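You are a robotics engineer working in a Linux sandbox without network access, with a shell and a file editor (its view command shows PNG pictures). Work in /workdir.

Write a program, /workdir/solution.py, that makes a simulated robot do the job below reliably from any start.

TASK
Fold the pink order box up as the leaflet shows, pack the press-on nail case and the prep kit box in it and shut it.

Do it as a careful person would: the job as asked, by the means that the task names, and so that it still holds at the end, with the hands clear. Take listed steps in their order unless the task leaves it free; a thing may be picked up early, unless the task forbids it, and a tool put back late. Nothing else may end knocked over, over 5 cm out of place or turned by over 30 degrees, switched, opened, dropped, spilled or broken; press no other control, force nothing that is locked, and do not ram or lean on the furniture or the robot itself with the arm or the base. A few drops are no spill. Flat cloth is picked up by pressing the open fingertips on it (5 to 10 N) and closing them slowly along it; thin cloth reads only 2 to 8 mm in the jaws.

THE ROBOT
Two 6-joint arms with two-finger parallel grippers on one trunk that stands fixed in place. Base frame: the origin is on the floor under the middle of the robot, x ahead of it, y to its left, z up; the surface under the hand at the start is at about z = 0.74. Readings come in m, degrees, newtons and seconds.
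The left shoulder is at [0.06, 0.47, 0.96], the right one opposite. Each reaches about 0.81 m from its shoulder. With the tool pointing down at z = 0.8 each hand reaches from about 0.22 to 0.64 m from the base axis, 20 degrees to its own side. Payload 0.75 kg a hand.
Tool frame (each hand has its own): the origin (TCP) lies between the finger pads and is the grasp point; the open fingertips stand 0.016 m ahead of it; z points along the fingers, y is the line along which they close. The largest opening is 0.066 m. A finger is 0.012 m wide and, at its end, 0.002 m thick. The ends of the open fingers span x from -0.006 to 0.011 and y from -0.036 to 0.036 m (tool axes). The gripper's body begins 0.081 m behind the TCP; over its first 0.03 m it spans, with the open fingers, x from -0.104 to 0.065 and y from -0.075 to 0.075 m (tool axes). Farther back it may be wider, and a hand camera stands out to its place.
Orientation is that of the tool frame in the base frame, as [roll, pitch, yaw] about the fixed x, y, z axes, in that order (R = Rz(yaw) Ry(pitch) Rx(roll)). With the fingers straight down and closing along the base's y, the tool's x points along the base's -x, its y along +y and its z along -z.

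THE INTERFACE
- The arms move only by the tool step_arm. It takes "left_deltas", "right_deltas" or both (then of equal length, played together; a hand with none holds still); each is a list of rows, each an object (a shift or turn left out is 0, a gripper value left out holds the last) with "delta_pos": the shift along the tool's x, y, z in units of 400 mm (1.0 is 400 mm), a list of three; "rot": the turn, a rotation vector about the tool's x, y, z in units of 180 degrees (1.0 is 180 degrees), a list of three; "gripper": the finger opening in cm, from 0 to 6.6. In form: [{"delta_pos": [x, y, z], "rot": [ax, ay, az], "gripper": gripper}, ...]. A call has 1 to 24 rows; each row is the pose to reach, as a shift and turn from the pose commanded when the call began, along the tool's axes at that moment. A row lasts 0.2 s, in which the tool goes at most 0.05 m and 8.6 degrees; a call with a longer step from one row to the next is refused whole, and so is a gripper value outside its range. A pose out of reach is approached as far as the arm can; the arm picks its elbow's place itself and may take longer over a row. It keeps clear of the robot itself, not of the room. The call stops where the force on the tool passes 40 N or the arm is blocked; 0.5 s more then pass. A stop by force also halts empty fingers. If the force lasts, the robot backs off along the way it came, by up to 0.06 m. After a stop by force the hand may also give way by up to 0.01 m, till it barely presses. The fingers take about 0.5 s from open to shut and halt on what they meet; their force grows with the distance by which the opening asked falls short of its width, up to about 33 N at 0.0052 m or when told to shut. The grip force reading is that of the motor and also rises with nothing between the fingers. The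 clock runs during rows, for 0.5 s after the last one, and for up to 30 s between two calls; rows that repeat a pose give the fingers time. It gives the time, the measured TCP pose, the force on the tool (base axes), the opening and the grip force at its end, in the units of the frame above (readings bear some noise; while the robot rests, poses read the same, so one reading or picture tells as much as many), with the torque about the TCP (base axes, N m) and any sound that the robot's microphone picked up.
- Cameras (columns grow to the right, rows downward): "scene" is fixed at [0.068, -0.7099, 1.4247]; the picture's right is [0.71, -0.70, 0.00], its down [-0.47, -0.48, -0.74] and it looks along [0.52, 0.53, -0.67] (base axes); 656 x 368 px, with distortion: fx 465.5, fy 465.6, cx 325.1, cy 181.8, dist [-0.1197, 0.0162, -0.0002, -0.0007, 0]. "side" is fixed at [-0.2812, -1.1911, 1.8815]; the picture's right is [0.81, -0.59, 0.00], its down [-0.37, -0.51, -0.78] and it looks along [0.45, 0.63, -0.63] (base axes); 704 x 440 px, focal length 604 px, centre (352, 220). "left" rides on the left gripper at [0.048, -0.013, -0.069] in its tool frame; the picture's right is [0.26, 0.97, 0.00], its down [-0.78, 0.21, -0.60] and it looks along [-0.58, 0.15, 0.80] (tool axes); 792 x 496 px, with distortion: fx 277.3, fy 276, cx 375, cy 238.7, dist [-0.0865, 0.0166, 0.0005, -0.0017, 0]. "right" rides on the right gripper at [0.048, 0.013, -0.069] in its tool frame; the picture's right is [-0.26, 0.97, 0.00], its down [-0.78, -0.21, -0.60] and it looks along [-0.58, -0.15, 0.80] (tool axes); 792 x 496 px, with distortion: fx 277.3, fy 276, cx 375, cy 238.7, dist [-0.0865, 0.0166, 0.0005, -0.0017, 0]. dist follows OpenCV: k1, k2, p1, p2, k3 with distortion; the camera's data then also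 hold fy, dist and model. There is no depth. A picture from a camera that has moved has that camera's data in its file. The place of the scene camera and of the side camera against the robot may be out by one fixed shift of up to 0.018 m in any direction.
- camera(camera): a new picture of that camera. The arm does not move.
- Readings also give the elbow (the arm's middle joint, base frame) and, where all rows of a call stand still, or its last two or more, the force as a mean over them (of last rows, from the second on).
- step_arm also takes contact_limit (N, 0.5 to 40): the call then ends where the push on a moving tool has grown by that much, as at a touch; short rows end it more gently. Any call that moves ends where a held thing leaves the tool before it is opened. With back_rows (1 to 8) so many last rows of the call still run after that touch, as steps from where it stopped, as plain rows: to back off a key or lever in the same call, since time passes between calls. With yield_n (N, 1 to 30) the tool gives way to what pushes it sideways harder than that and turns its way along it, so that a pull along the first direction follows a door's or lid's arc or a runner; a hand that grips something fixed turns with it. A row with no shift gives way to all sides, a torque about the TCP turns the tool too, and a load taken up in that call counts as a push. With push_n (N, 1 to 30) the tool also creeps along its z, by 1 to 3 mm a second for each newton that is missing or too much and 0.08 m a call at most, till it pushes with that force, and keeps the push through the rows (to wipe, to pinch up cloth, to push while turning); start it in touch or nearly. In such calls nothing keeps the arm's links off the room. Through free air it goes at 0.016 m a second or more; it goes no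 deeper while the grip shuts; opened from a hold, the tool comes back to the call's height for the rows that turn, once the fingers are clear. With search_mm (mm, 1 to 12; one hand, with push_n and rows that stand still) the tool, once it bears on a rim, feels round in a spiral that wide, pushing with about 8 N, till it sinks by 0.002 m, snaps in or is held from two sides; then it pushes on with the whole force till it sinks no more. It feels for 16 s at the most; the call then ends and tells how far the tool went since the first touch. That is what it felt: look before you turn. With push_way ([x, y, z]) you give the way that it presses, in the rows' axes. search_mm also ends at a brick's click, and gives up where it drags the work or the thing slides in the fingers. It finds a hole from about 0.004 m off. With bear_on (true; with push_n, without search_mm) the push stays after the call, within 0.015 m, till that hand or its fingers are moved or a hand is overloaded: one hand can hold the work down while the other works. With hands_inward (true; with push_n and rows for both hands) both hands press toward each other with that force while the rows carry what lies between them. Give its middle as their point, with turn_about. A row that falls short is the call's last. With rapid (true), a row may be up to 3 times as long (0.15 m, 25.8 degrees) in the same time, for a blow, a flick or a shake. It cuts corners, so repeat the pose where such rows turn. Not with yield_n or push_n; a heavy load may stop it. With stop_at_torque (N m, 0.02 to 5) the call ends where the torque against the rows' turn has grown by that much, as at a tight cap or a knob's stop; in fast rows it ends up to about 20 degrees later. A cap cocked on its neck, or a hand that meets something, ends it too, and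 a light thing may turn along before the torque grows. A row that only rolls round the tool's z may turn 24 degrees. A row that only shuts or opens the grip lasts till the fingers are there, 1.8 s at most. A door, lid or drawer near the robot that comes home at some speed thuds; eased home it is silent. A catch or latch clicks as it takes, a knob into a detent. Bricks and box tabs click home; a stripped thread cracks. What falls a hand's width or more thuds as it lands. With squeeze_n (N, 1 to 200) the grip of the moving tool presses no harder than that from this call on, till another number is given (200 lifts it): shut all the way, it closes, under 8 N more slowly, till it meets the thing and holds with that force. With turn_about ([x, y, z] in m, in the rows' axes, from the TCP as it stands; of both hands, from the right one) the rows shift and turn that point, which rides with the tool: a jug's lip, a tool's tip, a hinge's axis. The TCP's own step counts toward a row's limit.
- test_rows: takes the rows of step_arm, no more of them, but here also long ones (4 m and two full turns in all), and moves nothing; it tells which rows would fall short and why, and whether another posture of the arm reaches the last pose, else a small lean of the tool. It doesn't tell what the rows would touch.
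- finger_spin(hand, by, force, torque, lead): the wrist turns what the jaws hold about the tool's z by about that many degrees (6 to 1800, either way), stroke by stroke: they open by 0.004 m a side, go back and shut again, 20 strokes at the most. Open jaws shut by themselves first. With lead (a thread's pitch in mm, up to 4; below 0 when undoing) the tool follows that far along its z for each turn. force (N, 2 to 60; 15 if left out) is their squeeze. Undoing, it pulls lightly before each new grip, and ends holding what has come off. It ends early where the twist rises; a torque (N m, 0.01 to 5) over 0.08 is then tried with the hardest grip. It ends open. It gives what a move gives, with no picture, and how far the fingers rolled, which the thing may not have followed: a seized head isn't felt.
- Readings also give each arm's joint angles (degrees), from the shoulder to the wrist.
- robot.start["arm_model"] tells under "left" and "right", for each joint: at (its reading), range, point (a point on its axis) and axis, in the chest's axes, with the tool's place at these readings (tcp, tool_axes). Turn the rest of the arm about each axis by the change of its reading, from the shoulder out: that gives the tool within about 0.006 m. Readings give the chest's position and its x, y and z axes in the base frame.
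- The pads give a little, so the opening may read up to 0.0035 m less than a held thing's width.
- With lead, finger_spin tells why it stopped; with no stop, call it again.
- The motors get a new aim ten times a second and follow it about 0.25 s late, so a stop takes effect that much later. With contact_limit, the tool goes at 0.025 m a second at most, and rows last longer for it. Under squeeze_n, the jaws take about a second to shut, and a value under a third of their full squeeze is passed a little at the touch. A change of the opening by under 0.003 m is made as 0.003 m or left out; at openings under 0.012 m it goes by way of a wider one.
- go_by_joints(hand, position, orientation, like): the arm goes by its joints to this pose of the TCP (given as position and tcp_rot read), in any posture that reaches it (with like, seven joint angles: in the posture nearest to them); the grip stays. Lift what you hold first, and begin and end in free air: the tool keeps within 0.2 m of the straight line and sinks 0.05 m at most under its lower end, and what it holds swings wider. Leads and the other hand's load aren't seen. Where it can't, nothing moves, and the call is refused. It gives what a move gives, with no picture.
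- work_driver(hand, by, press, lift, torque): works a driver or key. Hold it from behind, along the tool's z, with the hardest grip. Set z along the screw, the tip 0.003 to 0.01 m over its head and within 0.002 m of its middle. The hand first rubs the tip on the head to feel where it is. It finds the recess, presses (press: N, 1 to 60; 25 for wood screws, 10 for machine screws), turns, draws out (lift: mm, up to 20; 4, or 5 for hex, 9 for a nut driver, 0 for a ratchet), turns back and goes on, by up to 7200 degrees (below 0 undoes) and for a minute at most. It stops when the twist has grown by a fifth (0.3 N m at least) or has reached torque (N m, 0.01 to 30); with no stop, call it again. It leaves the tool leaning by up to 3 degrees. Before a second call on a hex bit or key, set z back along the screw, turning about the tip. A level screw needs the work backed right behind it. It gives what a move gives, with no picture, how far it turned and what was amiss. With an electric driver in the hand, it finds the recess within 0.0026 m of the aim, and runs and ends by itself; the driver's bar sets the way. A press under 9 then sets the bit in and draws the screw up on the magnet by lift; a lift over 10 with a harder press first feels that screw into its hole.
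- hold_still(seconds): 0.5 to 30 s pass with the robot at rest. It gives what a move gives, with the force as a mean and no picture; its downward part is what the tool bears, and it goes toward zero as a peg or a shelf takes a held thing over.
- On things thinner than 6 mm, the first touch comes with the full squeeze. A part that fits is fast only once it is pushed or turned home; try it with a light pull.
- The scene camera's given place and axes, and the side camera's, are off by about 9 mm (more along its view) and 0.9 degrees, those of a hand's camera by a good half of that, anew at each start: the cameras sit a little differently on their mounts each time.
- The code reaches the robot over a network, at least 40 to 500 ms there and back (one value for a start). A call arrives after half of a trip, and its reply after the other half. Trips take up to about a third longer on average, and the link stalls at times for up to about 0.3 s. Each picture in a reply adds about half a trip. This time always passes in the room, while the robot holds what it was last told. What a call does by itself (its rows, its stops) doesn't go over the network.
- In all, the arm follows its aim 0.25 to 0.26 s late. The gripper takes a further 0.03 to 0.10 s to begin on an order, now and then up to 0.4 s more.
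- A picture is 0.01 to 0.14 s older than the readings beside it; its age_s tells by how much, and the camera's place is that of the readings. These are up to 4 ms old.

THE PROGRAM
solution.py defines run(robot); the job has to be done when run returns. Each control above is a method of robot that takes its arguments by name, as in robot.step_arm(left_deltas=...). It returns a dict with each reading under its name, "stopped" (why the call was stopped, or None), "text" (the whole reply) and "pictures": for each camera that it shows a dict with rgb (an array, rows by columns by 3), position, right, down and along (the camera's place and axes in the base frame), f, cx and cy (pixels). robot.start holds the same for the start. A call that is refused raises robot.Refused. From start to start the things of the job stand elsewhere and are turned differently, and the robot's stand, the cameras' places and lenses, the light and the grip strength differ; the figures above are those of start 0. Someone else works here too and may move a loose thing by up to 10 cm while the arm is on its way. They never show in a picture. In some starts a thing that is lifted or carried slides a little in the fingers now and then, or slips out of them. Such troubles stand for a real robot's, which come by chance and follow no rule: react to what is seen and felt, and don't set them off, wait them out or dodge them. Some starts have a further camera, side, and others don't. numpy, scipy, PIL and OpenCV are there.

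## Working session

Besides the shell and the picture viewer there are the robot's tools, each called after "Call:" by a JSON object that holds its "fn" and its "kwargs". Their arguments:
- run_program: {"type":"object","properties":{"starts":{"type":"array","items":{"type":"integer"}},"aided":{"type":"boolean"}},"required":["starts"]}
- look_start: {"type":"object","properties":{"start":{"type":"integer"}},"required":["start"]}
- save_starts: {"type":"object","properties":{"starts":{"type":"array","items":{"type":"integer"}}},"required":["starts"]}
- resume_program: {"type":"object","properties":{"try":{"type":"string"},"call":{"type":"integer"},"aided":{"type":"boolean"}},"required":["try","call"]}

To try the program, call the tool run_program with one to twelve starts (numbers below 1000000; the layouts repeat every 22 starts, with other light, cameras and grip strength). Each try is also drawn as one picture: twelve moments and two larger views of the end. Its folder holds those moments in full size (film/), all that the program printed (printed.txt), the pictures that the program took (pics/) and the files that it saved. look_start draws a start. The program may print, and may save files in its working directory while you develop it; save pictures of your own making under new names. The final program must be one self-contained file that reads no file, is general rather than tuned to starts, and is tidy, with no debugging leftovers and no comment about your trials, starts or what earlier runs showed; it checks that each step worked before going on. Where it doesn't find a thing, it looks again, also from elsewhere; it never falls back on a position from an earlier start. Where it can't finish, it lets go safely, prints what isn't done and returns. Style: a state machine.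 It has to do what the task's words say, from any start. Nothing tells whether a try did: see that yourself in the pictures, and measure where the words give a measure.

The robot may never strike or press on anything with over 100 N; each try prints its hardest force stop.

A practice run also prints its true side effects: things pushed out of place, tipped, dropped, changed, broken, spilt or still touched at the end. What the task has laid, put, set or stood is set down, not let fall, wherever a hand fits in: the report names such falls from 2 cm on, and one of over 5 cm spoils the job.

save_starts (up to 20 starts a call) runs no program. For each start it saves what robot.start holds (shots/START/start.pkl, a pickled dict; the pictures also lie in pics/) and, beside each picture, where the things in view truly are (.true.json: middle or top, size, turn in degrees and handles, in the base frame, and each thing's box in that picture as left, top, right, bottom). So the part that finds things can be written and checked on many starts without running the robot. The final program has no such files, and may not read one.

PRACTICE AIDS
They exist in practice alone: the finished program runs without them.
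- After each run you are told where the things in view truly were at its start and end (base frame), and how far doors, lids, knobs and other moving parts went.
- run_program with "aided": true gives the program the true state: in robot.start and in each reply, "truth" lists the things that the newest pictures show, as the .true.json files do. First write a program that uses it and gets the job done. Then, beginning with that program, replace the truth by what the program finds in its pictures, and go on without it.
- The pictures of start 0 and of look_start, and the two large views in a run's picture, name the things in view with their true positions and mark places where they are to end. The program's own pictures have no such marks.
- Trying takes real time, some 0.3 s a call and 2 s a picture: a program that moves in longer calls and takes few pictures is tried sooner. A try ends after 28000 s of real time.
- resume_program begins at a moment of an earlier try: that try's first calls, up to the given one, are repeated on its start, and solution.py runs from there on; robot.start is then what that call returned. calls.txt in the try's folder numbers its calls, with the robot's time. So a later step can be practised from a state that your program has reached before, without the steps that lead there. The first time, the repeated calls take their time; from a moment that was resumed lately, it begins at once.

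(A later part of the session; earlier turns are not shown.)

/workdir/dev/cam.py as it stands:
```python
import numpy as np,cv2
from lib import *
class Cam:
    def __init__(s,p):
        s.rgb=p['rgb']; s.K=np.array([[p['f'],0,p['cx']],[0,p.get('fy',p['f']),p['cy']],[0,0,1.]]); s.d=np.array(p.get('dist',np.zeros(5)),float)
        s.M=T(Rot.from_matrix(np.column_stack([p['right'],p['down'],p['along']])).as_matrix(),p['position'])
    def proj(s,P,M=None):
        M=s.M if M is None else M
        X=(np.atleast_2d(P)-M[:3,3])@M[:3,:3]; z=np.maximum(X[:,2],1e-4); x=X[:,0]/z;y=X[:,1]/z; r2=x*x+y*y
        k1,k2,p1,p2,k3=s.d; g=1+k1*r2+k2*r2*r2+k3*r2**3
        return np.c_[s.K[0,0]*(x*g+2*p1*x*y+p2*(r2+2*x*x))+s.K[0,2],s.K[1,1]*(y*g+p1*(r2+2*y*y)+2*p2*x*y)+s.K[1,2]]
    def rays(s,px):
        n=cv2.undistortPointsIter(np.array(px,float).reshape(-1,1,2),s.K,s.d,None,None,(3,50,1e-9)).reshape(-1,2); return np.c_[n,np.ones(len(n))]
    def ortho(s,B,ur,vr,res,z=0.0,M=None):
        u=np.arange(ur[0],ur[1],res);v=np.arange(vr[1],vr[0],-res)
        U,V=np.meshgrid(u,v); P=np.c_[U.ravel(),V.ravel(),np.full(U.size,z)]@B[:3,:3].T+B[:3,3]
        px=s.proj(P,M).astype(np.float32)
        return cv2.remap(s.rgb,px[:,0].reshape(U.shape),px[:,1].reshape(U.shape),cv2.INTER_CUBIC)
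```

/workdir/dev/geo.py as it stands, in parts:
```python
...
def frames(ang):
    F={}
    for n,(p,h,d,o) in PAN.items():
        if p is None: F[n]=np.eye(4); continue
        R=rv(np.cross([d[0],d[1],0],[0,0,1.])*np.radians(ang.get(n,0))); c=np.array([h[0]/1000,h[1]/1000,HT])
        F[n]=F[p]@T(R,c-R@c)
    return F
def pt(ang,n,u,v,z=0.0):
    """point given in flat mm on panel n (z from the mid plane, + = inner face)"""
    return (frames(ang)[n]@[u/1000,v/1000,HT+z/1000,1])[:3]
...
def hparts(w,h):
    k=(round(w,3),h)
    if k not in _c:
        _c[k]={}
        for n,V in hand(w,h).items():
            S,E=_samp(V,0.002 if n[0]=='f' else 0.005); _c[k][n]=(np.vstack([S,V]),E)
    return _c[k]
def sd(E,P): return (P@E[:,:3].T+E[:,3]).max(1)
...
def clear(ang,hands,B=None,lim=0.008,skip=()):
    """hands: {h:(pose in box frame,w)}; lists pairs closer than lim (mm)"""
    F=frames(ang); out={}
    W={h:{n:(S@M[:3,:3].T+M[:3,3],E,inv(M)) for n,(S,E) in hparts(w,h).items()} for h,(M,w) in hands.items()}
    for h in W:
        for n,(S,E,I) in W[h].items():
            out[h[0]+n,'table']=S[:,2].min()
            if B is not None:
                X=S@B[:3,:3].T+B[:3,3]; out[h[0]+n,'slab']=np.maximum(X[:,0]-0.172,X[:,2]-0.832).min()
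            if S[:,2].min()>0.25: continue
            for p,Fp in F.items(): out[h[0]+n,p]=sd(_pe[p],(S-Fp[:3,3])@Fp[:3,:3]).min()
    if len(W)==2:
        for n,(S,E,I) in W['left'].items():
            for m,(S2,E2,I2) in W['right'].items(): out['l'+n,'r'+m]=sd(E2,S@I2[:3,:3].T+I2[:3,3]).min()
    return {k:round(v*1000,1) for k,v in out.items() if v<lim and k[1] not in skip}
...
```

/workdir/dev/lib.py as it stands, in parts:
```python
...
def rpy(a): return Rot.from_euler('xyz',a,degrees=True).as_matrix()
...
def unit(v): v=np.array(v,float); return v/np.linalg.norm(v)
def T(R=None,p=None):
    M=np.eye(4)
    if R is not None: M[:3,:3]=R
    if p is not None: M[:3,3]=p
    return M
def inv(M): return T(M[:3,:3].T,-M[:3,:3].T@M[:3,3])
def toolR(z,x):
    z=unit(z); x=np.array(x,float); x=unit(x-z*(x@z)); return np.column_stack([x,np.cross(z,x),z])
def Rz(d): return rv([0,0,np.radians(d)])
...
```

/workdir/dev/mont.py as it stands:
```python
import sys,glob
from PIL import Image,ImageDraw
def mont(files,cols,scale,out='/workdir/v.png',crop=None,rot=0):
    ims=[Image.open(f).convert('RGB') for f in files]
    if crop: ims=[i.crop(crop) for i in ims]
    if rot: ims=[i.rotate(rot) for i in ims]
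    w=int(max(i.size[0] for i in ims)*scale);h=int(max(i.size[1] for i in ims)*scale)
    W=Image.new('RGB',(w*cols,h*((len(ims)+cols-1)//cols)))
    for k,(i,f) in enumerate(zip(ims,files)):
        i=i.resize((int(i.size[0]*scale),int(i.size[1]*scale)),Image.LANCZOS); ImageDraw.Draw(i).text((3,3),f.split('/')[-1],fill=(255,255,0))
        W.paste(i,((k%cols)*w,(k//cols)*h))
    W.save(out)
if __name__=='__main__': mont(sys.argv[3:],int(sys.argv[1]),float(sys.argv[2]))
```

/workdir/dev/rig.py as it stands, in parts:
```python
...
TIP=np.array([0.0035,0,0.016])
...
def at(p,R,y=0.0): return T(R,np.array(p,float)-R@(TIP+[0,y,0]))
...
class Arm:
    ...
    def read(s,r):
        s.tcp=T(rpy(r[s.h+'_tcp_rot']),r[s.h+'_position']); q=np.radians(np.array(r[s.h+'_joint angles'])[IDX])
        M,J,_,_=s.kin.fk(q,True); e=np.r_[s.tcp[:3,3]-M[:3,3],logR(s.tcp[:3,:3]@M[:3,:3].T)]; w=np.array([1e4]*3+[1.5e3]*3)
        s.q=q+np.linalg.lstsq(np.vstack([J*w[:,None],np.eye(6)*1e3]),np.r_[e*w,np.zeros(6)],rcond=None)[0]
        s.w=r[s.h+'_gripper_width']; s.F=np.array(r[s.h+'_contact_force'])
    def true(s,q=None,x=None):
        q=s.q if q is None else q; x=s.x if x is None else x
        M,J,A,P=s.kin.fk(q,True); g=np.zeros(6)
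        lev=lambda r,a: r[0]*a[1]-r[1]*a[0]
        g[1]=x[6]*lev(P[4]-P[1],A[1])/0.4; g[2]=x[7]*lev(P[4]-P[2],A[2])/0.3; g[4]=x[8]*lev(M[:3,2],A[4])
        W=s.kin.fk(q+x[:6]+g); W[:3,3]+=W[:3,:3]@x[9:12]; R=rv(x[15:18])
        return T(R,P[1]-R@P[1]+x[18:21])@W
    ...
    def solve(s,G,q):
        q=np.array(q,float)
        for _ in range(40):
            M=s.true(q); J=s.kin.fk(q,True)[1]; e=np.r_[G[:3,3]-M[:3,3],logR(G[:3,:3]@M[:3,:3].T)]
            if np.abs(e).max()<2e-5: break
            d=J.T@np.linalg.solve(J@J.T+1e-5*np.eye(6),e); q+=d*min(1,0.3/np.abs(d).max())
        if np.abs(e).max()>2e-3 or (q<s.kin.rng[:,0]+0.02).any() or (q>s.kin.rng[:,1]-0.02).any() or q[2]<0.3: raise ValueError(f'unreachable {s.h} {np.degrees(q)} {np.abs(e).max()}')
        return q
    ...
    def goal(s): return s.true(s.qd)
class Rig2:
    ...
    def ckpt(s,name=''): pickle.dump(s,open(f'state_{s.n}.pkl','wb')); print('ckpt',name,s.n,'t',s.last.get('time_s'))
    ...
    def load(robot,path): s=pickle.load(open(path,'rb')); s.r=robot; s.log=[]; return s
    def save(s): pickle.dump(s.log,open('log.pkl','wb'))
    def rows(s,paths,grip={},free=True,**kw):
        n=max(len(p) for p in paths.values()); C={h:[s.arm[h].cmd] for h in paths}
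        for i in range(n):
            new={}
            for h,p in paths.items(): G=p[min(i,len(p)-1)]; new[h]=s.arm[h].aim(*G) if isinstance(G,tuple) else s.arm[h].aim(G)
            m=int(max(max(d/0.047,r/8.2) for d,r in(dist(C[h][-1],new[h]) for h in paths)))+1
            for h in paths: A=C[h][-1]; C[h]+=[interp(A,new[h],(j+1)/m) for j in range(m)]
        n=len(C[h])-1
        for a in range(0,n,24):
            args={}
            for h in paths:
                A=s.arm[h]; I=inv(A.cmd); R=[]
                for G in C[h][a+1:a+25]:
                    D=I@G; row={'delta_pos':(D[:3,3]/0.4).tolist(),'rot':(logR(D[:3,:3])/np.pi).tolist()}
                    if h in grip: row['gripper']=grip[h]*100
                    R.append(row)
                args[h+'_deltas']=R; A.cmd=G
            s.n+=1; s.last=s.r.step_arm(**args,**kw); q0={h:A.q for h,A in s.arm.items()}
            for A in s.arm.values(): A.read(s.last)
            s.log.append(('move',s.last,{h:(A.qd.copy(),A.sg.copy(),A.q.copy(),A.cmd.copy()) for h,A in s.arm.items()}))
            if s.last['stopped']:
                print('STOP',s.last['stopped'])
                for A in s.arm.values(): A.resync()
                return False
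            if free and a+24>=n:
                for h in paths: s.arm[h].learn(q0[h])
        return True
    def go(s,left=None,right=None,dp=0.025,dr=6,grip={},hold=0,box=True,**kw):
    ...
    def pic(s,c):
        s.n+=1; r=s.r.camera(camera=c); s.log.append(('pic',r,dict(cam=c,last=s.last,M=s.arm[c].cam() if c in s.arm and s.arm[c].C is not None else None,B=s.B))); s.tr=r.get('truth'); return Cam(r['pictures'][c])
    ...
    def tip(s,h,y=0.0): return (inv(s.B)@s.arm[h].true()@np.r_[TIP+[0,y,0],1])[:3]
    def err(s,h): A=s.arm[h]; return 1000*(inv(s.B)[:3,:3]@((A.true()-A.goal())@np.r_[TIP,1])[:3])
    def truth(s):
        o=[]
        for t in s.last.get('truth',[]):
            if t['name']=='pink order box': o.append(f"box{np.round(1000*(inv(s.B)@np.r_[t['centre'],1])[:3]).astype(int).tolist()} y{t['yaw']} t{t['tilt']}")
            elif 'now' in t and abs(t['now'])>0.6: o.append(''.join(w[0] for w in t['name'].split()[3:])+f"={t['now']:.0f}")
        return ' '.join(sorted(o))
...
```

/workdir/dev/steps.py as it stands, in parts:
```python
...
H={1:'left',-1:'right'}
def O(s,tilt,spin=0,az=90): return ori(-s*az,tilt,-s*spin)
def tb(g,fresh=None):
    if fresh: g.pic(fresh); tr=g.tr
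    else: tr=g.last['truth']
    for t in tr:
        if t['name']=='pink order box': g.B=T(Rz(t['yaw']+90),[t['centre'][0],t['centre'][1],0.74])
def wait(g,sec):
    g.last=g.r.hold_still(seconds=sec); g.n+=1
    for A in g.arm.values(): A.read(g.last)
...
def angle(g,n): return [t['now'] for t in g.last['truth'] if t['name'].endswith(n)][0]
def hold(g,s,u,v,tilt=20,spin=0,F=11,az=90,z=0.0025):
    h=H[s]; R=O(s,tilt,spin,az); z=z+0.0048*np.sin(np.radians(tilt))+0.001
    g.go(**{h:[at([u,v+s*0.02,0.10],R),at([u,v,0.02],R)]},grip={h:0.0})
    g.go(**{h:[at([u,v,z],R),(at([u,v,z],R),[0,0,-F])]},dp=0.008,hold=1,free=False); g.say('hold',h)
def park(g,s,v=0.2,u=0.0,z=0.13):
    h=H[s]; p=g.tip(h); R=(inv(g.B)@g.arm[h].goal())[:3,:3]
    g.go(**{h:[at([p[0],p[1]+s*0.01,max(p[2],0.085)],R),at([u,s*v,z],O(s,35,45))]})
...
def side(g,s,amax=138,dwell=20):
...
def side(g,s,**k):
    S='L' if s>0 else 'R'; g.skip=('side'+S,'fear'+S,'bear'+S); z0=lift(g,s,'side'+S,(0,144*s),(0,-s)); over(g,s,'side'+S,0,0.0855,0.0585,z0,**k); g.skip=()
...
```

Call:
{"fn": "resume_program", "kwargs": {"try": "runs/021_start16", "call": 49, "aided": true}}

```text
start 16: the program ran to its end; ended at 200 s after 22 calls; force stops 0; side effects: order box is still touched; picture: runs/025_start16/film.png
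truly, at the start (base frame, m): pink order box middle [0.321, -0.055, 0.741], turned -88.0 degrees; press-on nail case middle [0.287, 0.24, 0.754], turned -87.0 degrees; pink order box inside top [0.323, -0.055, 0.743], turned -88.0 degrees; prep kit box middle [0.361, 0.24, 0.754], turned -95.0 degrees; pink order box back wall middle [0.416, -0.052, 0.741], turned to -0.0 degrees (shut 90.0, open 0.0); pink order box right side middle [0.325, -0.17, 0.741], turned to -0.0 degrees (shut 90.0, open 0.0); pink order box right back ear middle [0.417, -0.167, 0.741], turned to 0.0 degrees (shut 90.0, open 0.0); pink order box front wall middle [0.226, -0.058, 0.741], turned to -0.0 degrees (shut 90.0, open 0.0); pink order box right front ear middle [0.232, -0.173, 0.741], turned to -0.0 degrees (shut 90.0, open 0.0); pink order box left side middle [0.317, 0.06, 0.741], turned to -0.0 degrees (shut 90.0, open 0.0); pink order box wall top middle [0.194, -0.059, 0.741], turned to -0.0 degrees (shut 90.0, open 0.0); pink order box left back ear middle [0.41, 0.063, 0.741], turned to 0.0 degrees (shut 90.0, open 0.0); pink order box lid middle [0.506, -0.049, 0.741], turned to -0.0 degrees (shut 90.0, open 0.0); pink order box inner wall middle [0.162, -0.06, 0.741], turned to -0.0 degrees (shut 90.0, open 0.0); pink order box left front ear middle [0.225, 0.057, 0.741], turned to -0.0 degrees (shut 90.0, open 0.0); pink order box right lid wing middle [0.512, -0.152, 0.741], turned to 0.0 degrees (shut 90.0, open 0.0)
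truly, at the end (base frame, m): pink order box middle [0.318, -0.053, 0.741], turned -88.0 degrees; press-on nail case middle [0.287, 0.24, 0.754], turned -87.0 degrees; pink order box inside top [0.319, -0.053, 0.743], turned -88.0 degrees; prep kit box middle [0.361, 0.24, 0.754], turned -95.0 degrees; pink order box right side middle [0.32, -0.143, 0.77], turned to 83.2 degrees (shut 90.0, open 0.0); pink order box back wall middle [0.413, -0.051, 0.741], turned to 0.0 degrees (shut 90.0, open 0.0); pink order box front wall middle [0.223, -0.056, 0.742], turned to 0.0 degrees (shut 90.0, open 0.0); pink order box left side middle [0.315, 0.037, 0.77], turned to 82.6 degrees (shut 90.0, open 0.0); pink order box left back ear middle [0.408, 0.04, 0.77], turned to -0.5 degrees (shut 90.0, open 0.0); pink order box right back ear middle [0.413, -0.141, 0.77], turned to -0.4 degrees (shut 90.0, open 0.0); pink order box right front ear middle [0.228, -0.146, 0.77], turned to -0.4 degrees (shut 90.0, open 0.0); pink order box wall top middle [0.191, -0.057, 0.742], turned to -0.0 degrees (shut 90.0, open 0.0); pink order box left front ear middle [0.223, 0.035, 0.77], turned to -0.5 degrees (shut 90.0, open 0.0); pink order box inner wall middle [0.159, -0.058, 0.742], turned to -0.0 degrees (shut 90.0, open 0.0); pink order box left lid wing middle [0.503, 0.055, 0.742], turned to 0.0 degrees (shut 90.0, open 0.0); pink order box lid middle [0.503, -0.048, 0.741], turned to -0.0 degrees (shut 90.0, open 0.0)
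truly, parts that move: pink order box back wall turns from 90 (shut) to 0 (open) degrees: -0 at the start, -0 to -0 on the way, 0 at the end; pink order box right side turns from 90 (shut) to 0 (open) degrees: -0 at the start, -0 to 83.2 on the way, 83.2 at the end; pink order box right back ear turns from 90 (shut) to 0 (open) degrees: 0 at the start, -0.4 to 0 on the way, -0.4 at the end; pink order box front wall turns from 90 (shut) to 0 (open) degrees: -0 at the start, -0 to 0.1 on the way, 0 at the end; pink order box right front ear turns from 90 (shut) to 0 (open) degrees: -0 at the start, -0.4 to -0 on the way, -0.4 at the end; pink order box left side turns from 90 (shut) to 0 (open) degrees: -0 at the start, -0 to 138.7 on the way, 82.6 at the end; pink order box wall top turns from 90 (shut) to 0 (open) degrees: -0 at the start, -0 to -0 on the way, -0 at the end; pink order box left back ear turns from 90 (shut) to 0 (open) degrees: 0 at the start, -8.2 to 0 on the way, -0.5 at the end
sideL l -7.6 z1.8 1.7 z1.7| 9(1.2,-2.6) 14(-0.0,-6.0) 19(-1.2,-6.7) rest 2.9 box[0, -2, 1] y-88.0
under tip [ -0.2 112.2  38.2] err [-0.2  4.7 -4.8] F [ 0.2  5.  -5. ] box[0, -2, 1] y-88.0 t0 ls=55 rs=83
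over tip [ 1.2 54.6 32.3] err [ 1.2  3.6 -0.7] F [-5.1 13.3  7.3] box[0, -2, 1] y-88.0 t0 lbe=-6 lfe=-6 ls=138 rs=83
rest box[0, -2, 1] y-88.0 t0 ls=83 rs=83
ckpt sides 62 t 170.6
ear box[0, -2, 1] y-88.0 t0 ls=83 rs=83
 rest box[0, -2, 1] y-88.0 t0 ls=83 rs=83
ear box[0, -2, 1] y-88.0 t0 ls=83 rs=83
 rest box[0, -2, 1] y-88.0 t0 ls=83 rs=83
ckpt left ears 70 t 199.3
```

View /workdir/runs/025_start16/film.png

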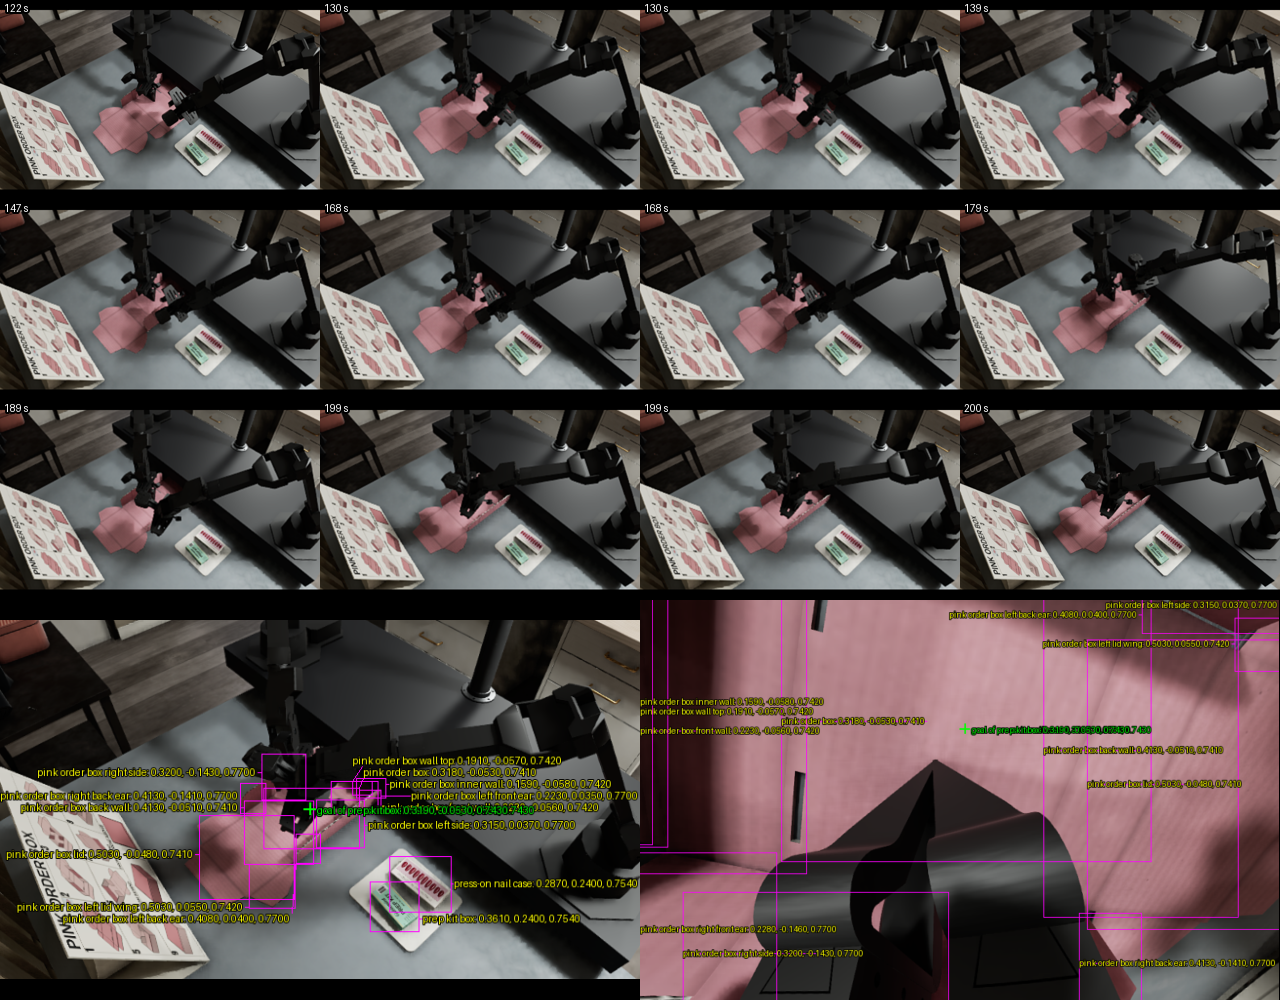

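```bash
cd /workdir; tail -12 runs/025_start16/calls.txt | cut -c1-200; python3 - <<'E'
import sys; sys.path.insert(0,'dev')
from steps import *
for a in (0,45,90,135): print(a,1000*pt({'sideL':88,'fearL':a},'fearL',-103,128,-10))
E
```

```text
60 147.1 s step_arm
61 167.9 s hold_still
62 170.6 s step_arm
63 175.9 s step_arm
64 179.4 s step_arm
65 183.2 s hold_still
66 185.9 s step_arm
67 189.3 s step_arm
68 192.8 s step_arm
69 196.6 s hold_still
70 199.3 s step_arm
71 199.7 s camera
0 [-103.    97.9   42.4]
45 [-98.4  67.   43.5]
90 [-73.3  48.3  44.1]
135 [-42.3  52.8  44. ]
```

```bash
cd /workdir; python3 - <<'E'
import sys; sys.path.insert(0,'dev')
from steps import *
g=pickle.load(open('runs/025_start16/state_70.pkl','rb'))
L=pickle.load(open('runs/025_start16/log.pkl','rb'))
for k,r,d in L[-8:]:
    if k!='move': continue
    A=g.arm['left']; M=inv(g.B)@A.true(d['left'][2]); G=inv(g.B)@A.true(d['left'][0])
    print(r['time_s'],1000*(M@np.r_[TIP,1])[:3],1000*(G@np.r_[TIP,1])[:3],r['left_gripper_width'],M[:3,2]*10,r['stopped'],[(t['name'][15:],t['now']) for t in r['truth'] if 'ear' in t['name']])
E
python3 dev/mont.py 2 1.0 runs/025_start16/film/*0[78]*.png; ls runs/025_start16/film runs/025_start16/pics
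```

```text
170.6 [  0.5 141.2  75.2] [ -0.  138.5  76. ] 0.0304 [-0.  -7.1 -7.1] None [('right back ear', -0.4), ('right front ear', -0.4), ('left back ear', -0.5), ('left front ear', -0.5)]
175.9 [-101.8  120.1   76.5] [-103.   117.9   41.7] 0.0 [ 0.1 -3.7 -9.3] None [('left front ear', -0.5), ('right back ear', -0.4), ('right front ear', -0.4), ('left back ear', -0.5)]
179.4 [-40.4  54.2  79.2] [-42.3  52.8  44. ] 0.0 [ 0.  -3.7 -9.3] None [('left front ear', -0.5), ('right back ear', -0.4), ('right front ear', -0.4), ('left back ear', -0.5)]
185.9 [-100.6   72.1  123.2] [-99.9  68.4  93.4] 0.0 [ 0.  -3.6 -9.3] None [('left front ear', -0.5), ('right back ear', -0.4), ('right front ear', -0.4), ('left back ear', -0.5)]
189.3 [103.1 119.9  78.9] [103.  117.9  41.7] 0.0 [ 0.  -3.7 -9.3] None [('left back ear', -0.5), ('right back ear', -0.4), ('right front ear', -0.4), ('left front ear', -0.5)]
192.8 [42.9 51.8 78. ] [42.3 52.8 44. ] 0.0 [ 0.  -3.7 -9.3] None [('left back ear', -0.5), ('right back ear', -0.4), ('right front ear', -0.4), ('left front ear', -0.5)]
199.3 [101.6  70.  125.8] [99.9 68.4 93.4] 0.0 [-0.  -3.7 -9.3] None [('left back ear', -0.5), ('right back ear', -0.4), ('right front ear', -0.4), ('left front ear', -0.5)]
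runs/025_start16/film:
00_122s.png
01_130s.png
02_130s.png
03_139s.png
04_147s.png
05_168s.png
06_168s.png
07_179s.png
08_189s.png
09_199s.png
10_199s.png
11_200s.png

runs/025_start16/pics:
068_side.json
068_side.png
097_side.json
097_side.png
```

```bash
cd /workdir; python3 - <<'E'
import sys; sys.path.insert(0,'dev')
from steps import *
L=pickle.load(open('runs/025_start16/log.pkl','rb'))
M=[x for x in L if x[0]=='move']
for k,r,d in M[-6:-4]:
    print(r['text'][:900]); print([k for k in r.keys()]); print(d['left'][3][:3,3]*1000, np.degrees(d['left'][0]),np.degrees(d['left'][2]))
E
```

```text
time_s: 175.9
left_position: [0.2072, 0.0671, 0.8286]
left_tcp_rot: [169.9, 17.2, 61.8]
left_contact_force: [1.0, -2.2, 2.9]
left_ft_torque: [0.18, 0.1, -0.07]
left_gripper_width: 0.0
left_grasp_force: 15.1
left_joint angles: [66.8, 18.2, 0.0, 116.2, 14.8, 27.7, -62.0]
left_elbow: [0.1189, 0.3321, 1.2261]
left hand out of reach, approached as far as the arm can: row 22 (row 22: the arm would meet the robot's body; short by 0.02 m and 0.0 degrees)
right_position: [0.3167, -0.0764, 0.7548]
right_tcp_rot: [170.9, -14.7, 126.3]
right_contact_force: [2.9, 1.9, 20.7]
right_ft_torque: [0.02, 0.0, 0.05]
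right_gripper_width: 0.0
right_grasp_force: 16.2
right_joint angles: [52.1, 35.8, 0.0, 102.3, 22.7, 31.0, 88.5]
right_elbow: [0.1968, -0.2939, 1.169]
left joints allow a turn about the tool's z of: [110.0, -240.0]
chest position: [-0.0004, 0.0001, 0.9598]
chest axes: [[1.0, 0.0, 0.0002], [0.0, 1.
['stopped', 'text', 'time_s', 'left_position', 'left_tcp_rot', 'left_contact_force', 'left_ft_torque', 'left_gripper_width', 'left_grasp_force', 'left_joint angles', 'left_elbow', 'left hand out of reach, approached as far as the arm can', 'right_position', 'right_tcp_rot', 'right_contact_force', 'right_ft_torque', 'right_gripper_width', 'right_grasp_force', 'right_joint angles', 'right_elbow', "left joints allow a turn about the tool's z of", 'chest position', 'chest axes', 'truth', 'pictures']
[201.4  69.7 786.1] [ 66.8  23.4 116.7  20.5  22.3 -68. ] [ 66.7  18.2 116.2  14.8  27.7 -62. ]
time_s: 179.4
left_position: [0.2711, 0.0037, 0.8313]
left_tcp_rot: [170.2, 16.9, 62.3]
left_contact_force: [-4.5, 8.7, 0.4]
left_ft_torque: [-0.14, -0.19, 0.04]
left_gripper_width: 0.0
left_grasp_force: 14.7
left_joint angles: [62.5, 30.3, 0.0, 94.0, 12.8, 38.5, -62.6]
left_elbow: [0.1541, 0.2899, 1.1889]
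right_position: [0.3167, -0.0764, 0.7548]
right_tcp_rot: [170.9, -14.7, 126.3]
right_contact_force: [2.8, 2.0, 20.3]
right_ft_torque: [0.04, -0.04, 0.02]
right_gripper_width: 0.0
right_grasp_force: 16.9
right_joint angles: [52.1, 35.8, 0.0, 102.3, 22.7, 31.0, 88.5]
right_elbow: [0.1968, -0.2939, 1.169]
left joints allow a turn about the tool's z of: [110.0, -230.0]
chest position: [-0.0004, 0.0001, 0.9598]
chest axes: [[1.0, 0.0, 0.0002], [0.0, 1.0, 0.0], [-0.0002, 0.0, 1.0]]
['stopped', 'text', 'time_s', 'left_position', 'left_tcp_rot', 'left_contact_force', 'left_ft_torque', 'left_gripper_width', 'left_grasp_force', 'left_joint angles', 'left_elbow', 'right_position', 'right_tcp_rot', 'right_contact_force', 'right_ft_torque', 'right_gripper_width', 'right_grasp_force', 'right_joint angles', 'right_elbow', "left joints allow a turn about the tool's z of", 'chest position', 'chest axes', 'truth', 'pictures']
[270.4   2.9 792. ] [ 62.7  34.3  95.2  15.4  33.3 -65.5] [ 62.5  30.3  94.   12.8  38.5 -62.6]
```

```bash
cd /workdir; python3 - <<'E'
import sys,json,glob; sys.path.insert(0,'dev')
from steps import *
import geo
M=T(rpy([169.9,17.2,61.8]),[0.2072,0.0671,0.8286])
for n,(S,E) in geo.hparts(0,'left').items():
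    X=S@M[:3,:3].T+M[:3,3]; d=np.hypot(np.maximum(X[:,0]-0.172,0),np.maximum(X[:,2]-0.832,0)); print(n,round(d.min()*1000,1),X[d.argmin()]*1000)
P=np.load('dev/true_poses.npy')
for s in range(22):
    th={}
    for f in glob.glob(f'shots/{s}/pics/*.true.json'):
        for t in json.load(open(f))['things']: th[t['name']]=t
    b=th['pink order box']; l=th.get('order box leaflet'); o=th.get('order board')
    print(s,b['centre'][:2],b['yaw']+90,'|',l and (l['centre'][:2],l['size'],l['yaw']),'|',o and o['centre'][:2],len(glob.glob(f'shots/{s}/pics/*side.png')))
E
```

```text
f+ 32.2 [203.8  61.1 837.1]
f- 19.9 [189.9  67.4 840.7]
rail 43.3 [150.8 147.  875.3]
house 81.6 [194.  133.8 910.6]
dummy 91.2 [163.5  73.9 923.2]
cam 53.0 [200.9 134.8 876.4]
0 [0.44, -0.261] -5.0 | None | [0.425, 0.04] 1
1 [0.36, -0.262] -3.0 | None | [0.325, 0.04] 1
2 [0.389, -0.212] -7.0 | None | None 1
3 [0.338, -0.107] -2.0 | None | [0.325, 0.19] 1
4 [0.35, -0.142] 1.0 | None | [0.325, 0.14] 1
5 [0.335, -0.162] 5.0 | None | [0.325, 0.14] 1
6 [0.369, -0.259] 6.0 | None | [0.325, 0.04] 1
7 [0.401, -0.261] 4.0 | None | [0.375, 0.04] 1
8 [0.37, -0.149] 1.0 | None | [0.325, 0.14] 1
9 [0.357, -0.25] -5.0 | None | [0.325, 0.04] 1
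10 [0.344, -0.152] 1.0 | None | [0.325, 0.14] 1
11 [0.381, -0.145] -2.0 | None | [0.325, 0.14] 1
12 [0.358, -0.155] 3.0 | None | [0.325, 0.14] 1
13 [0.344, -0.156] 3.0 | None | [0.325, 0.14] 1
14 [0.324, -0.212] -6.0 | None | [0.325, 0.09] 1
15 [0.29, -0.211] -5.0 | None | [0.323, 0.097] 1
16 [0.321, -0.055] 2.0 | None | None 1
17 [0.412, -0.2] -5.0 | None | [0.375, 0.09] 1
18 [0.345, -0.159] 4.0 | None | [0.325, 0.14] 1
19 [0.343, -0.155] 4.0 | None | None 1
20 [0.387, -0.202] 0.0 | None | [0.375, 0.09] 1
21 [0.353, -0.16] -8.0 | None | [0.325, 0.14] 1
```

```bash
cd /workdir; python3 - <<'E'
s=open('dev/rig.py').read()
s=s.replace("""            if s.last['stopped']:""","""            for k,v in s.last.items():
                if 'out of reach' in k: print('REACH',k[:5],v); raise SystemExit
            if s.last['stopped']:""")
open('dev/rig.py','w').write(s)
s=open('dev/geo.py').read()
s=s.replace("out[h[0]+n,'slab']=np.maximum(X[:,0]-0.172,X[:,2]-0.832).min()","out[h[0]+n,'slab']=np.hypot(np.maximum(X[:,0]-0.172,0),np.maximum(X[:,2]-0.832,0)).min()-0.02")
open('dev/geo.py','w').write(s)
E
cat >> dev/steps.py <<'E'
def drag(g,s,d,F=7,mu=0.4):
    h=H[s]; G=inv(g.B)@g.arm[h].goal(); d=g.B[:3,:3].T@np.array([d[0],d[1],0.]); B0=g.B.copy()
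    g.go(**{h:[(G,[0,0,-F]),(T(None,d)@G,unit(d)*mu*F+[0,0,-F]),(T(None,d)@G,[0,0,-11])]},dp=0.008,hold=1,free=False)
    if g.r is None: g.B=g.B@T(None,d)
    tb(g); print('drag',1000*(g.B-B0)[:2,3],g.truth(),1000*g.tip(h))
def ear(g,s,k,amax=150,dwell=10,sa=85):
    h=H[s]; S='L' if s>0 else 'R'; e=('f' if k<0 else 'b')+'ear'+S; R=O(s,22,25*k); g.skip=(e,); tb(g)
    P=lambda a,off,dz=0:at(pt({'side'+S:sa,e:a},e,k*103,s*128,-off)+[0,0,dz],R)
    g.go(**{h:[P(0,30,0.05),P(0,30)]},grip={h:0.0})
    g.go(**{h:[P(a,9) for a in np.linspace(0,amax,12)]},hold=1,free=False); print('ear',g.err(h),g.truth())
    wait(g,dwell)
    g.go(**{h:[P(a,9) for a in np.linspace(amax,55,6)]+[P(45,12,0.05)]},free=False); print(' rest',g.truth()); g.ang[e]=80; g.skip=()
E
cat > solution.py <<'E'
import sys; sys.path.insert(0,'/workdir/dev')
from steps import *
def run(robot):
    g=Rig2.load(robot,'/workdir/runs/025_start16/state_62.pkl')
    try:
        park(g,1); drag(g,-1,(0.065,0.035))
        ear(g,1,-1); ear(g,1,1,145,5); g.ckpt('left ears')
        park(g,1); park(g,-1); hold(g,1,0,0.016,20,150)
        ear(g,-1,-1,155,10); ear(g,-1,1,150,20); park(g,-1); g.ckpt('ears'); g.pic('side')
    finally: g.save()
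E
python3 dev/dry.py 2>&1 | tail -12
```

```text
run6/drag91 rf+:back=1 rf-:back=1
run7/ear98 lf-:sideL=3 lf+:sideL=4
run7/ear100 lf-:sideL=3 lf+:sideL=4
run9/ear98 rf+:sideR=1 rf-:sideR=3
run9/ear100 rf+:sideR=1 rf-:sideR=3
```

Call:
{"fn": "resume_program", "kwargs": {"try": "runs/025_start16", "call": 62, "aided": true}}

```text
start 16: the program ran to its end; ended at 283 s after 24 calls; force stops 0; side effects: order box is still touched; picture: runs/026_start16/film.png
truly, at the start (base frame, m): pink order box middle [0.321, -0.055, 0.741], turned -88.0 degrees; press-on nail case middle [0.287, 0.24, 0.754], turned -87.0 degrees; pink order box inside top [0.323, -0.055, 0.743], turned -88.0 degrees; prep kit box middle [0.361, 0.24, 0.754], turned -95.0 degrees; pink order box back wall middle [0.416, -0.052, 0.741], turned to -0.0 degrees (shut 90.0, open 0.0); pink order box right side middle [0.325, -0.17, 0.741], turned to -0.0 degrees (shut 90.0, open 0.0); pink order box right back ear middle [0.417, -0.167, 0.741], turned to 0.0 degrees (shut 90.0, open 0.0); pink order box front wall middle [0.226, -0.058, 0.741], turned to -0.0 degrees (shut 90.0, open 0.0); pink order box right front ear middle [0.232, -0.173, 0.741], turned to -0.0 degrees (shut 90.0, open 0.0); pink order box left side middle [0.317, 0.06, 0.741], turned to -0.0 degrees (shut 90.0, open 0.0); pink order box wall top middle [0.194, -0.059, 0.741], turned to -0.0 degrees (shut 90.0, open 0.0); pink order box left back ear middle [0.41, 0.063, 0.741], turned to 0.0 degrees (shut 90.0, open 0.0); pink order box lid middle [0.506, -0.049, 0.741], turned to -0.0 degrees (shut 90.0, open 0.0); pink order box inner wall middle [0.162, -0.06, 0.741], turned to -0.0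 degrees (shut 90.0, open 0.0); pink order box left front ear middle [0.225, 0.057, 0.741], turned to -0.0 degrees (shut 90.0, open 0.0); pink order box right lid wing middle [0.512, -0.152, 0.741], turned to 0.0 degrees (shut 90.0, open 0.0)
truly, at the end (base frame, m): pink order box middle [0.383, -0.022, 0.741], turned -86.0 degrees; press-on nail case middle [0.287, 0.24, 0.754], turned -87.0 degrees; pink order box inside top [0.385, -0.022, 0.743], turned -86.0 degrees; prep kit box middle [0.361, 0.24, 0.754], turned -95.0 degrees; pink order box left side middle [0.377, 0.075, 0.768], turned to 66.3 degrees (shut 90.0, open 0.0); pink order box back wall middle [0.478, -0.017, 0.741], turned to 0.0 degrees (shut 90.0, open 0.0); pink order box front wall middle [0.288, -0.028, 0.742], turned to 0.9 degrees (shut 90.0, open 0.0); pink order box right side middle [0.388, -0.112, 0.77], turned to 83.4 degrees (shut 90.0, open 0.0); pink order box left back ear middle [0.469, 0.081, 0.768], turned to 1.2 degrees (shut 90.0, open 0.0); pink order box left front ear middle [0.284, 0.069, 0.768], turned to 1.4 degrees (shut 90.0, open 0.0); pink order box wall top middle [0.256, -0.03, 0.742], turned to 0.9 degrees (shut 90.0, open 0.0); pink order box right back ear middle [0.481, -0.106, 0.77], turned to 1.3 degrees (shut 90.0, open 0.0); pink order box right front ear middle [0.296, -0.118, 0.77], turned to -1.2 degrees (shut 90.0, open 0.0); pink order box inner wall middle [0.225, -0.032, 0.743], turned to 0.1 degrees (shut 90.0, open 0.0); pink order box lid middle [0.568, -0.011, 0.742], turned to 0.0 degrees (shut 90.0, open 0.0); pink order box left lid wing middle [0.564, 0.092, 0.742], turned to 0.1 degrees (shut 90.0, open 0.0)
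truly, parts that move: pink order box back wall turns from 90 (shut) to 0 (open) degrees: -0 at the start, -0 to 0.1 on the way, 0 at the end; pink order box right side turns from 90 (shut) to 0 (open) degrees: -0 at the start, -0 to 123.6 on the way, 83.4 at the end; pink order box right back ear turns from 90 (shut) to 0 (open) degrees: 0 at the start, -1.2 to 1.3 on the way, 1.3 at the end; pink order box front wall turns from 90 (shut) to 0 (open) degrees: -0 at the start, -0 to 0.9 on the way, 0.9 at the end; pink order box right front ear turns from 90 (shut) to 0 (open) degrees: -0 at the start, -1.3 to 1.2 on the way, -1.2 at the end; pink order box left side turns from 90 (shut) to 0 (open) degrees: -0 at the start, -0 to 138.7 on the way, 66.3 at the end; pink order box wall top turns from 90 (shut) to 0 (open) degrees: -0 at the start, -0 to 1.3 on the way, 0.9 at the end; pink order box left back ear turns from 90 (shut) to 0 (open) degrees: 0 at the start, -8.2 to 1.3 on the way, 1.2 at the end
drag [54. 30.] box[0, 0, 1] y-89.0 t0 ls=82 rs=83 [  6.8 -10.8   6.1]
ear [-2.3  3.9 -3.6] box[9, -8, 1] y-86.0 t0 lbe=-1 lfe=1 ls=113 rs=73 wt=1
 rest box[8, -8, 1] y-85.0 t0 lbe=-1 lfe=4 ls=83 rs=73 wt=1
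ear [-0.8  3.4 -5.9] box[-2, 0, 1] y-85.0 t0 ls=129 rs=73 wt=1
 rest box[-2, 0, 1] y-85.0 t0 lbe=1 lfe=1 ls=83 rs=73 wt=1
ckpt left ears 72 t 213.3
hold tip [-0.1 16.   5.7] err [-0.1 -0.   0.6] F [ 1.  -1.7 17. ] box[-4, -2, 1] y-85.0 t0 lbe=1 lfe=1 ls=83 rs=73 wt=1
ear [-2.1 -0.8 -0.8] box[11, 8, 1] y-86.0 t0 fw=1 lbe=1 lfe=1 ls=66 rbe=-1 rs=114 wt=1
 rest box[10, 8, 1] y-86.0 t0 lbe=1 lfe=1 ls=66 rbe=-1 rfe=1 rs=83 wt=1
ear [3.3 1.4 3.9] box[-2, 0, 1] y-86.0 t0 fw=1 lbe=1 lfe=1 ls=66 rfe=-1 rs=123 wt=1
 rest box[-2, 0, 1] y-86.0 t0 fw=1 lbe=1 lfe=1 ls=66 rbe=1 rfe=-1 rs=84 wt=1
ckpt ears 85 t 282.4
```

```bash
cd /workdir; ls runs/026_start16/film; python3 - <<'E'
import cv2,glob,numpy as np
F=sorted(glob.glob('runs/026_start16/film/*.png'))
I=[cv2.imread(f) for f in F]; print(I[0].shape)
h,w=I[0].shape[:2]
C=[cv2.resize(i[int(h*.25):int(h*.85),int(w*.25):int(w*.7)],None,fx=1.6,fy=1.6,interpolation=cv2.INTER_CUBIC) for i in I]
cv2.imwrite('v.png',np.vstack([np.hstack(C[k:k+3]) for k in (1,6,9)]))
E
```

```text
00_122s.png
01_130s.png
02_139s.png
03_147s.png
04_168s.png
05_177s.png
06_195s.png
07_211s.png
08_227s.png
09_247s.png
10_277s.png
11_283s.png
(400, 640, 3)
```

View /workdir/v.png

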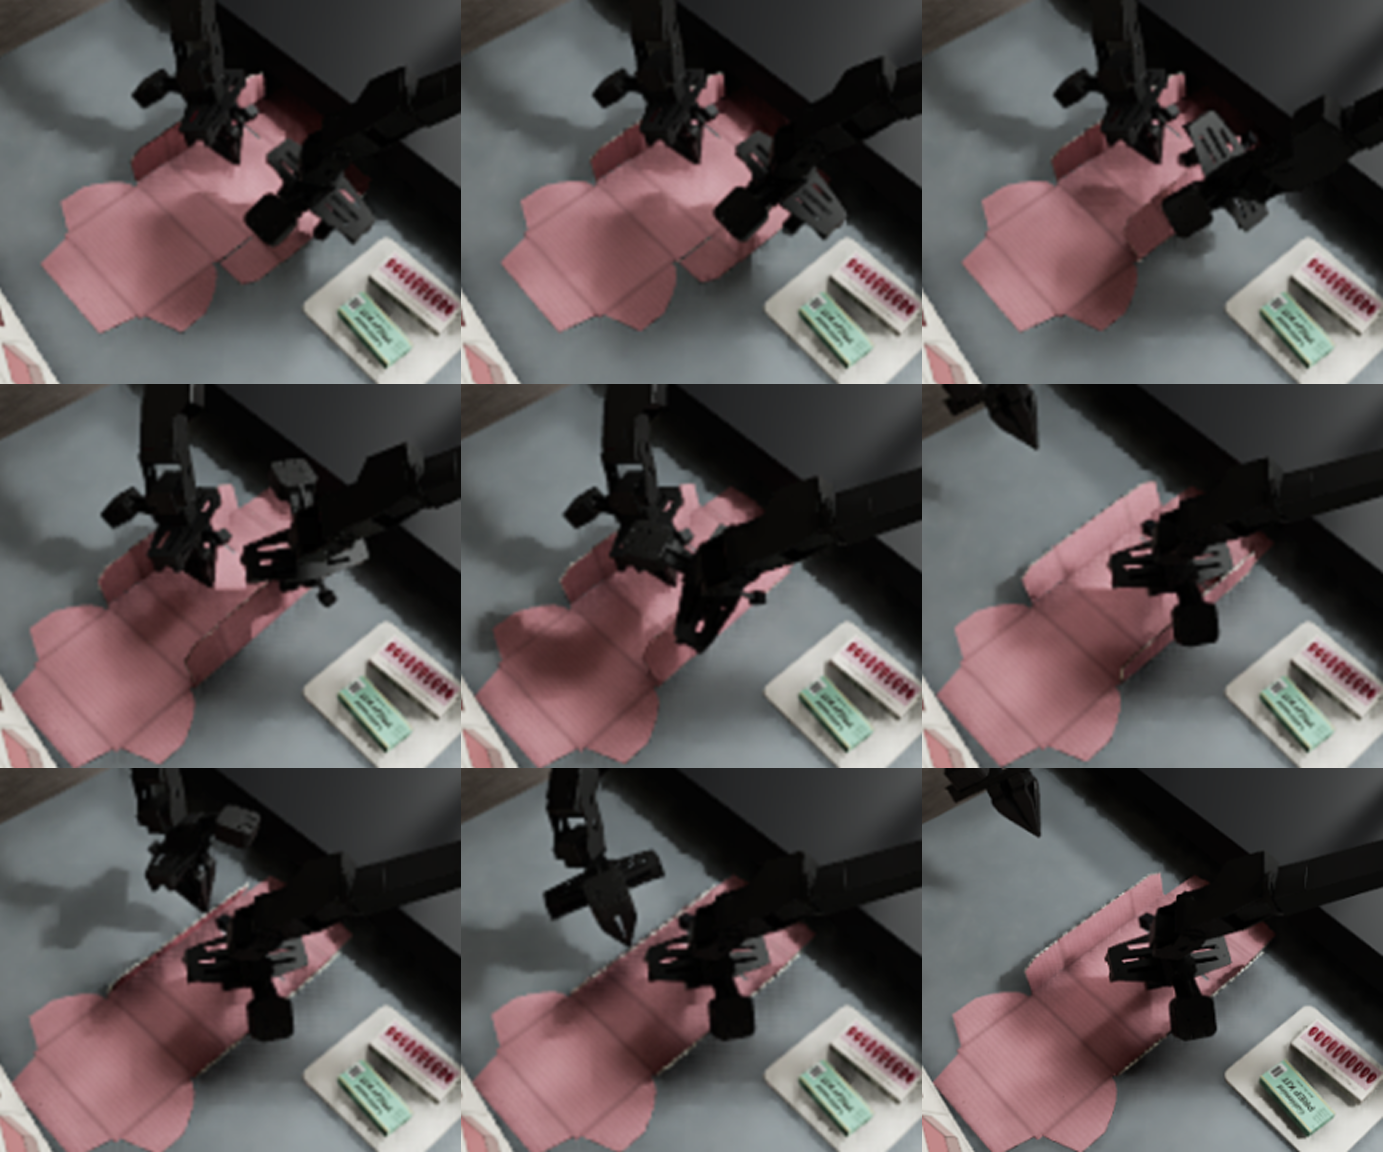

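```bash
cd /workdir; cat >> dev/steps.py <<'E'
def earpose(s,k,a,sa=88,r=44,z=32,lean=8,dz=0.0):
    S='L' if s>0 else 'R'; e=('f' if k<0 else 'b')+'ear'+S; F=frames({'side'+S:sa,e:a})[e]
    out=F[:3,:3]@[k,0,0]; upv=F[:3,:3]@[0,s,0]; l=np.radians(lean)
    R=toolR(-upv*np.cos(l)+out*np.sin(l),-out)
    return at(pt({'side'+S:sa,e:a},e,k*(63.3+r),s*(86.5+z))+[0,0,dz],R)
def ear(g,s,k,amax=145,dwell=10,sa=86,lean=8,F=12):
    h=H[s]; S='L' if s>0 else 'R'; e=('f' if k<0 else 'b')+'ear'+S; g.skip=(e,); tb(g); sa0=angle(g,h+' side') if g.r else 83
    P=lambda a,dz=0,sa=sa:earpose(s,k,a,sa,lean=lean,dz=dz)
    g.go(**{h:[P(0,0.06,sa0),P(0,0,sa0)]},grip={h:0.025},hold=1)
    g.go(**{h:P(0,0,sa0)},grip={h:0.0},hold=4,squeeze_n=F,free=False); o=[]
    for a0,a1 in((0,30),(30,90),(90,amax)):
        g.go(**{h:[P(a) for a in np.linspace(a0,a1,7)[1:]]},hold=1,free=False); o.append(f'{g.err(h)} {g.truth()}')
    print('ear',*o,sep='\n  ')
    wait(g,dwell)
    g.go(**{h:[P(a) for a in np.linspace(amax,85,6)]},free=False)
    g.go(**{h:P(85)},grip={h:0.025},hold=3,free=False)
    g.go(**{h:P(85,0.06)},free=False); print(' rest',g.truth()); g.ang[e]=80; g.skip=()
E
cat > dev/s1.py <<'E'
import sys; sys.path.insert(0,'/workdir/dev')
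from steps import *
import geo
g=pickle.load(open('runs/025_start16/state_62.pkl','rb')); g.B=T(Rz(2),[0.375,-0.015,0.74])
for k in(-1,1):
    A=g.arm['left']; q=A.q.copy(); W=[]
    q=A.solve(g.B@at([0,.05,.1],O(1,10,0)),np.radians([55,30,90,0,50,0]))
    for a in (0,45,70,90,115,145)[::-1]:
        G=earpose(1,k,a); q=A.solve(g.B@G,q); W.append((a,G)); print(k,a,np.degrees(q).round(),{kk:v for kk,v in geo.clear({'sideL':88,'sideR':83},{'left':(G,0.003)},g.B,lim=0.01,skip=('fearL','bearL')).items()})
    res=[]
    for u in ((45,95,150) if k<0 else (-45,-95)):
      for v in(-10,-35):
        for tilt,az in((20,90),(30,90),(30,90+30*k),(30,90+60*k)):
          for spin in(150,-120,90,-90):
            Hh=at([u/1000,v/1000,0.005],O(-1,tilt,spin,az))
            try: g.arm['right'].solve(g.B@Hh,np.radians([55,30,90,0,50,spin*0.7]))
            except ValueError: continue
            c=geo.clear({'sideL':88,'sideR':83},{'right':(Hh,0.0)},g.B,lim=0.03,skip=('table','base','back','lid','front','top','inner')); m1=min(list(c.values())+[30])
            if m1<8: continue
            m=99
            for a,G in W[:4]:
                HL={n:(S@G[:3,:3].T+G[:3,3]) for n,(S,E) in geo.hparts(0.003,'left').items()}; I=inv(Hh)
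                for n,S in HL.items():
                    for S2,E2 in geo.hparts(0.0,'right').values(): m=min(m,1000*geo.sd(E2,S[::3]@I[:3,:3].T+I[:3,3]).min())
            res.append((round(min(m,m1+10)),round(m),m1,u,v,tilt,az,spin))
    for r in sorted(res)[::-1][:8]: print(r)
E
time python3 dev/s1.py
```

```text
-1 145 [58. 39. 85. -6. 48. 25.] {('lf+', 'sideL'): np.float64(2.5)}
-1 115 [59. 40. 84. -0. 48. -7.] {}
-1 90 [ 60.  39.  85.   4.  49. -34.] {}
-1 70 [ 60.  39.  86.   6.  50. -55.] {}
-1 45 [ 61.  38.  88.   8.  52. -81.] {}
-1 0 [  60.   36.   92.    7.   56. -125.] {}
(23, 57, np.float64(13.2), 150, -35, 20, 90, 150)
(21, 48, np.float64(11.2), 150, -35, 20, 90, 90)
(21, 44, np.float64(11.2), 150, -10, 30, 60, 150)
(21, 27, np.float64(11.2), 95, -10, 30, 60, 150)
(20, 49, np.float64(9.5), 150, -10, 30, 90, 90)
(20, 29, np.float64(10.3), 150, -35, 20, 90, -90)
(19, 77, np.float64(8.7), 150, -35, 30, 90, 150)
(18, 27, np.float64(8.0), 95, -10, 20, 90, 150)
1 145 [  49.   50.   64.    7.   67. -100.] {('lf-', 'sideL'): np.float64(2.5)}
1 115 [ 49.  52.  60.   7.  65. -70.] {}
1 90 [ 48.  53.  57.   5.  63. -44.] {}
1 70 [ 48.  54.  56.   2.  63. -24.] {}
1 45 [47. 54. 55. -2. 62.  2.] {}
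1 0 [45. 53. 58. -8. 64. 48.] {}
(16, 16, np.float64(12.0), -95, -10, 20, 90, 150)
(14, 14, np.float64(8.0), -95, -35, 20, 90, 90)
(12, 12, np.float64(8.0), -45, -35, 20, 90, -90)
(9, 9, np.float64(8.0), -45, -35, 20, 90, 90)
(3, 3, np.float64(9.7), -45, -10, 20, 90, 150)
real	0m5.412s
user	0m5.083s
sys	0m0.347s
```

```bash
cd /workdir; cat > solution.py <<'E'
import sys; sys.path.insert(0,'/workdir/dev')
from steps import *
def run(robot):
    g=Rig2.load(robot,'/workdir/runs/025_start16/state_62.pkl')
    try:
        park(g,1); drag(g,-1,(0.07,0.04)); park(g,-1,0.1); hold(g,-1,0.15,-0.035,20,150); g.ckpt('dragged')
        ear(g,1,-1); park(g,1); park(g,-1,0.1); hold(g,-1,-0.105,-0.01,20,150)
        ear(g,1,1,145,3); park(g,1); g.ckpt('left ears'); g.pic('side')
    finally: g.save()
E
python3 dev/dry.py 2>&1 | tail -12
```

```text
run6/hold18 IK:right=-1
run6/hold19 IK:right=-1
run7/ear112 lf+:sideL=2
run7/ear115 lf+:sideL=2
run7/hold19 rf+:front=1 rf-:front=1
run8/ear109 rf+:front=1 rf-:front=1
run8/ear110 rf+:front=1 rf-:front=1
run8/ear112 rf+:front=1 rf-:front=1 lf-:sideL=2
run8/ear115 lf-:sideL=2 rf+:front=1 rf-:front=1
run8/ear116 rf+:front=1 rf-:front=1
run8/ear117 rf+:front=1 rf-:front=1
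run8/park22 rf+:front=1 rf-:front=1
```

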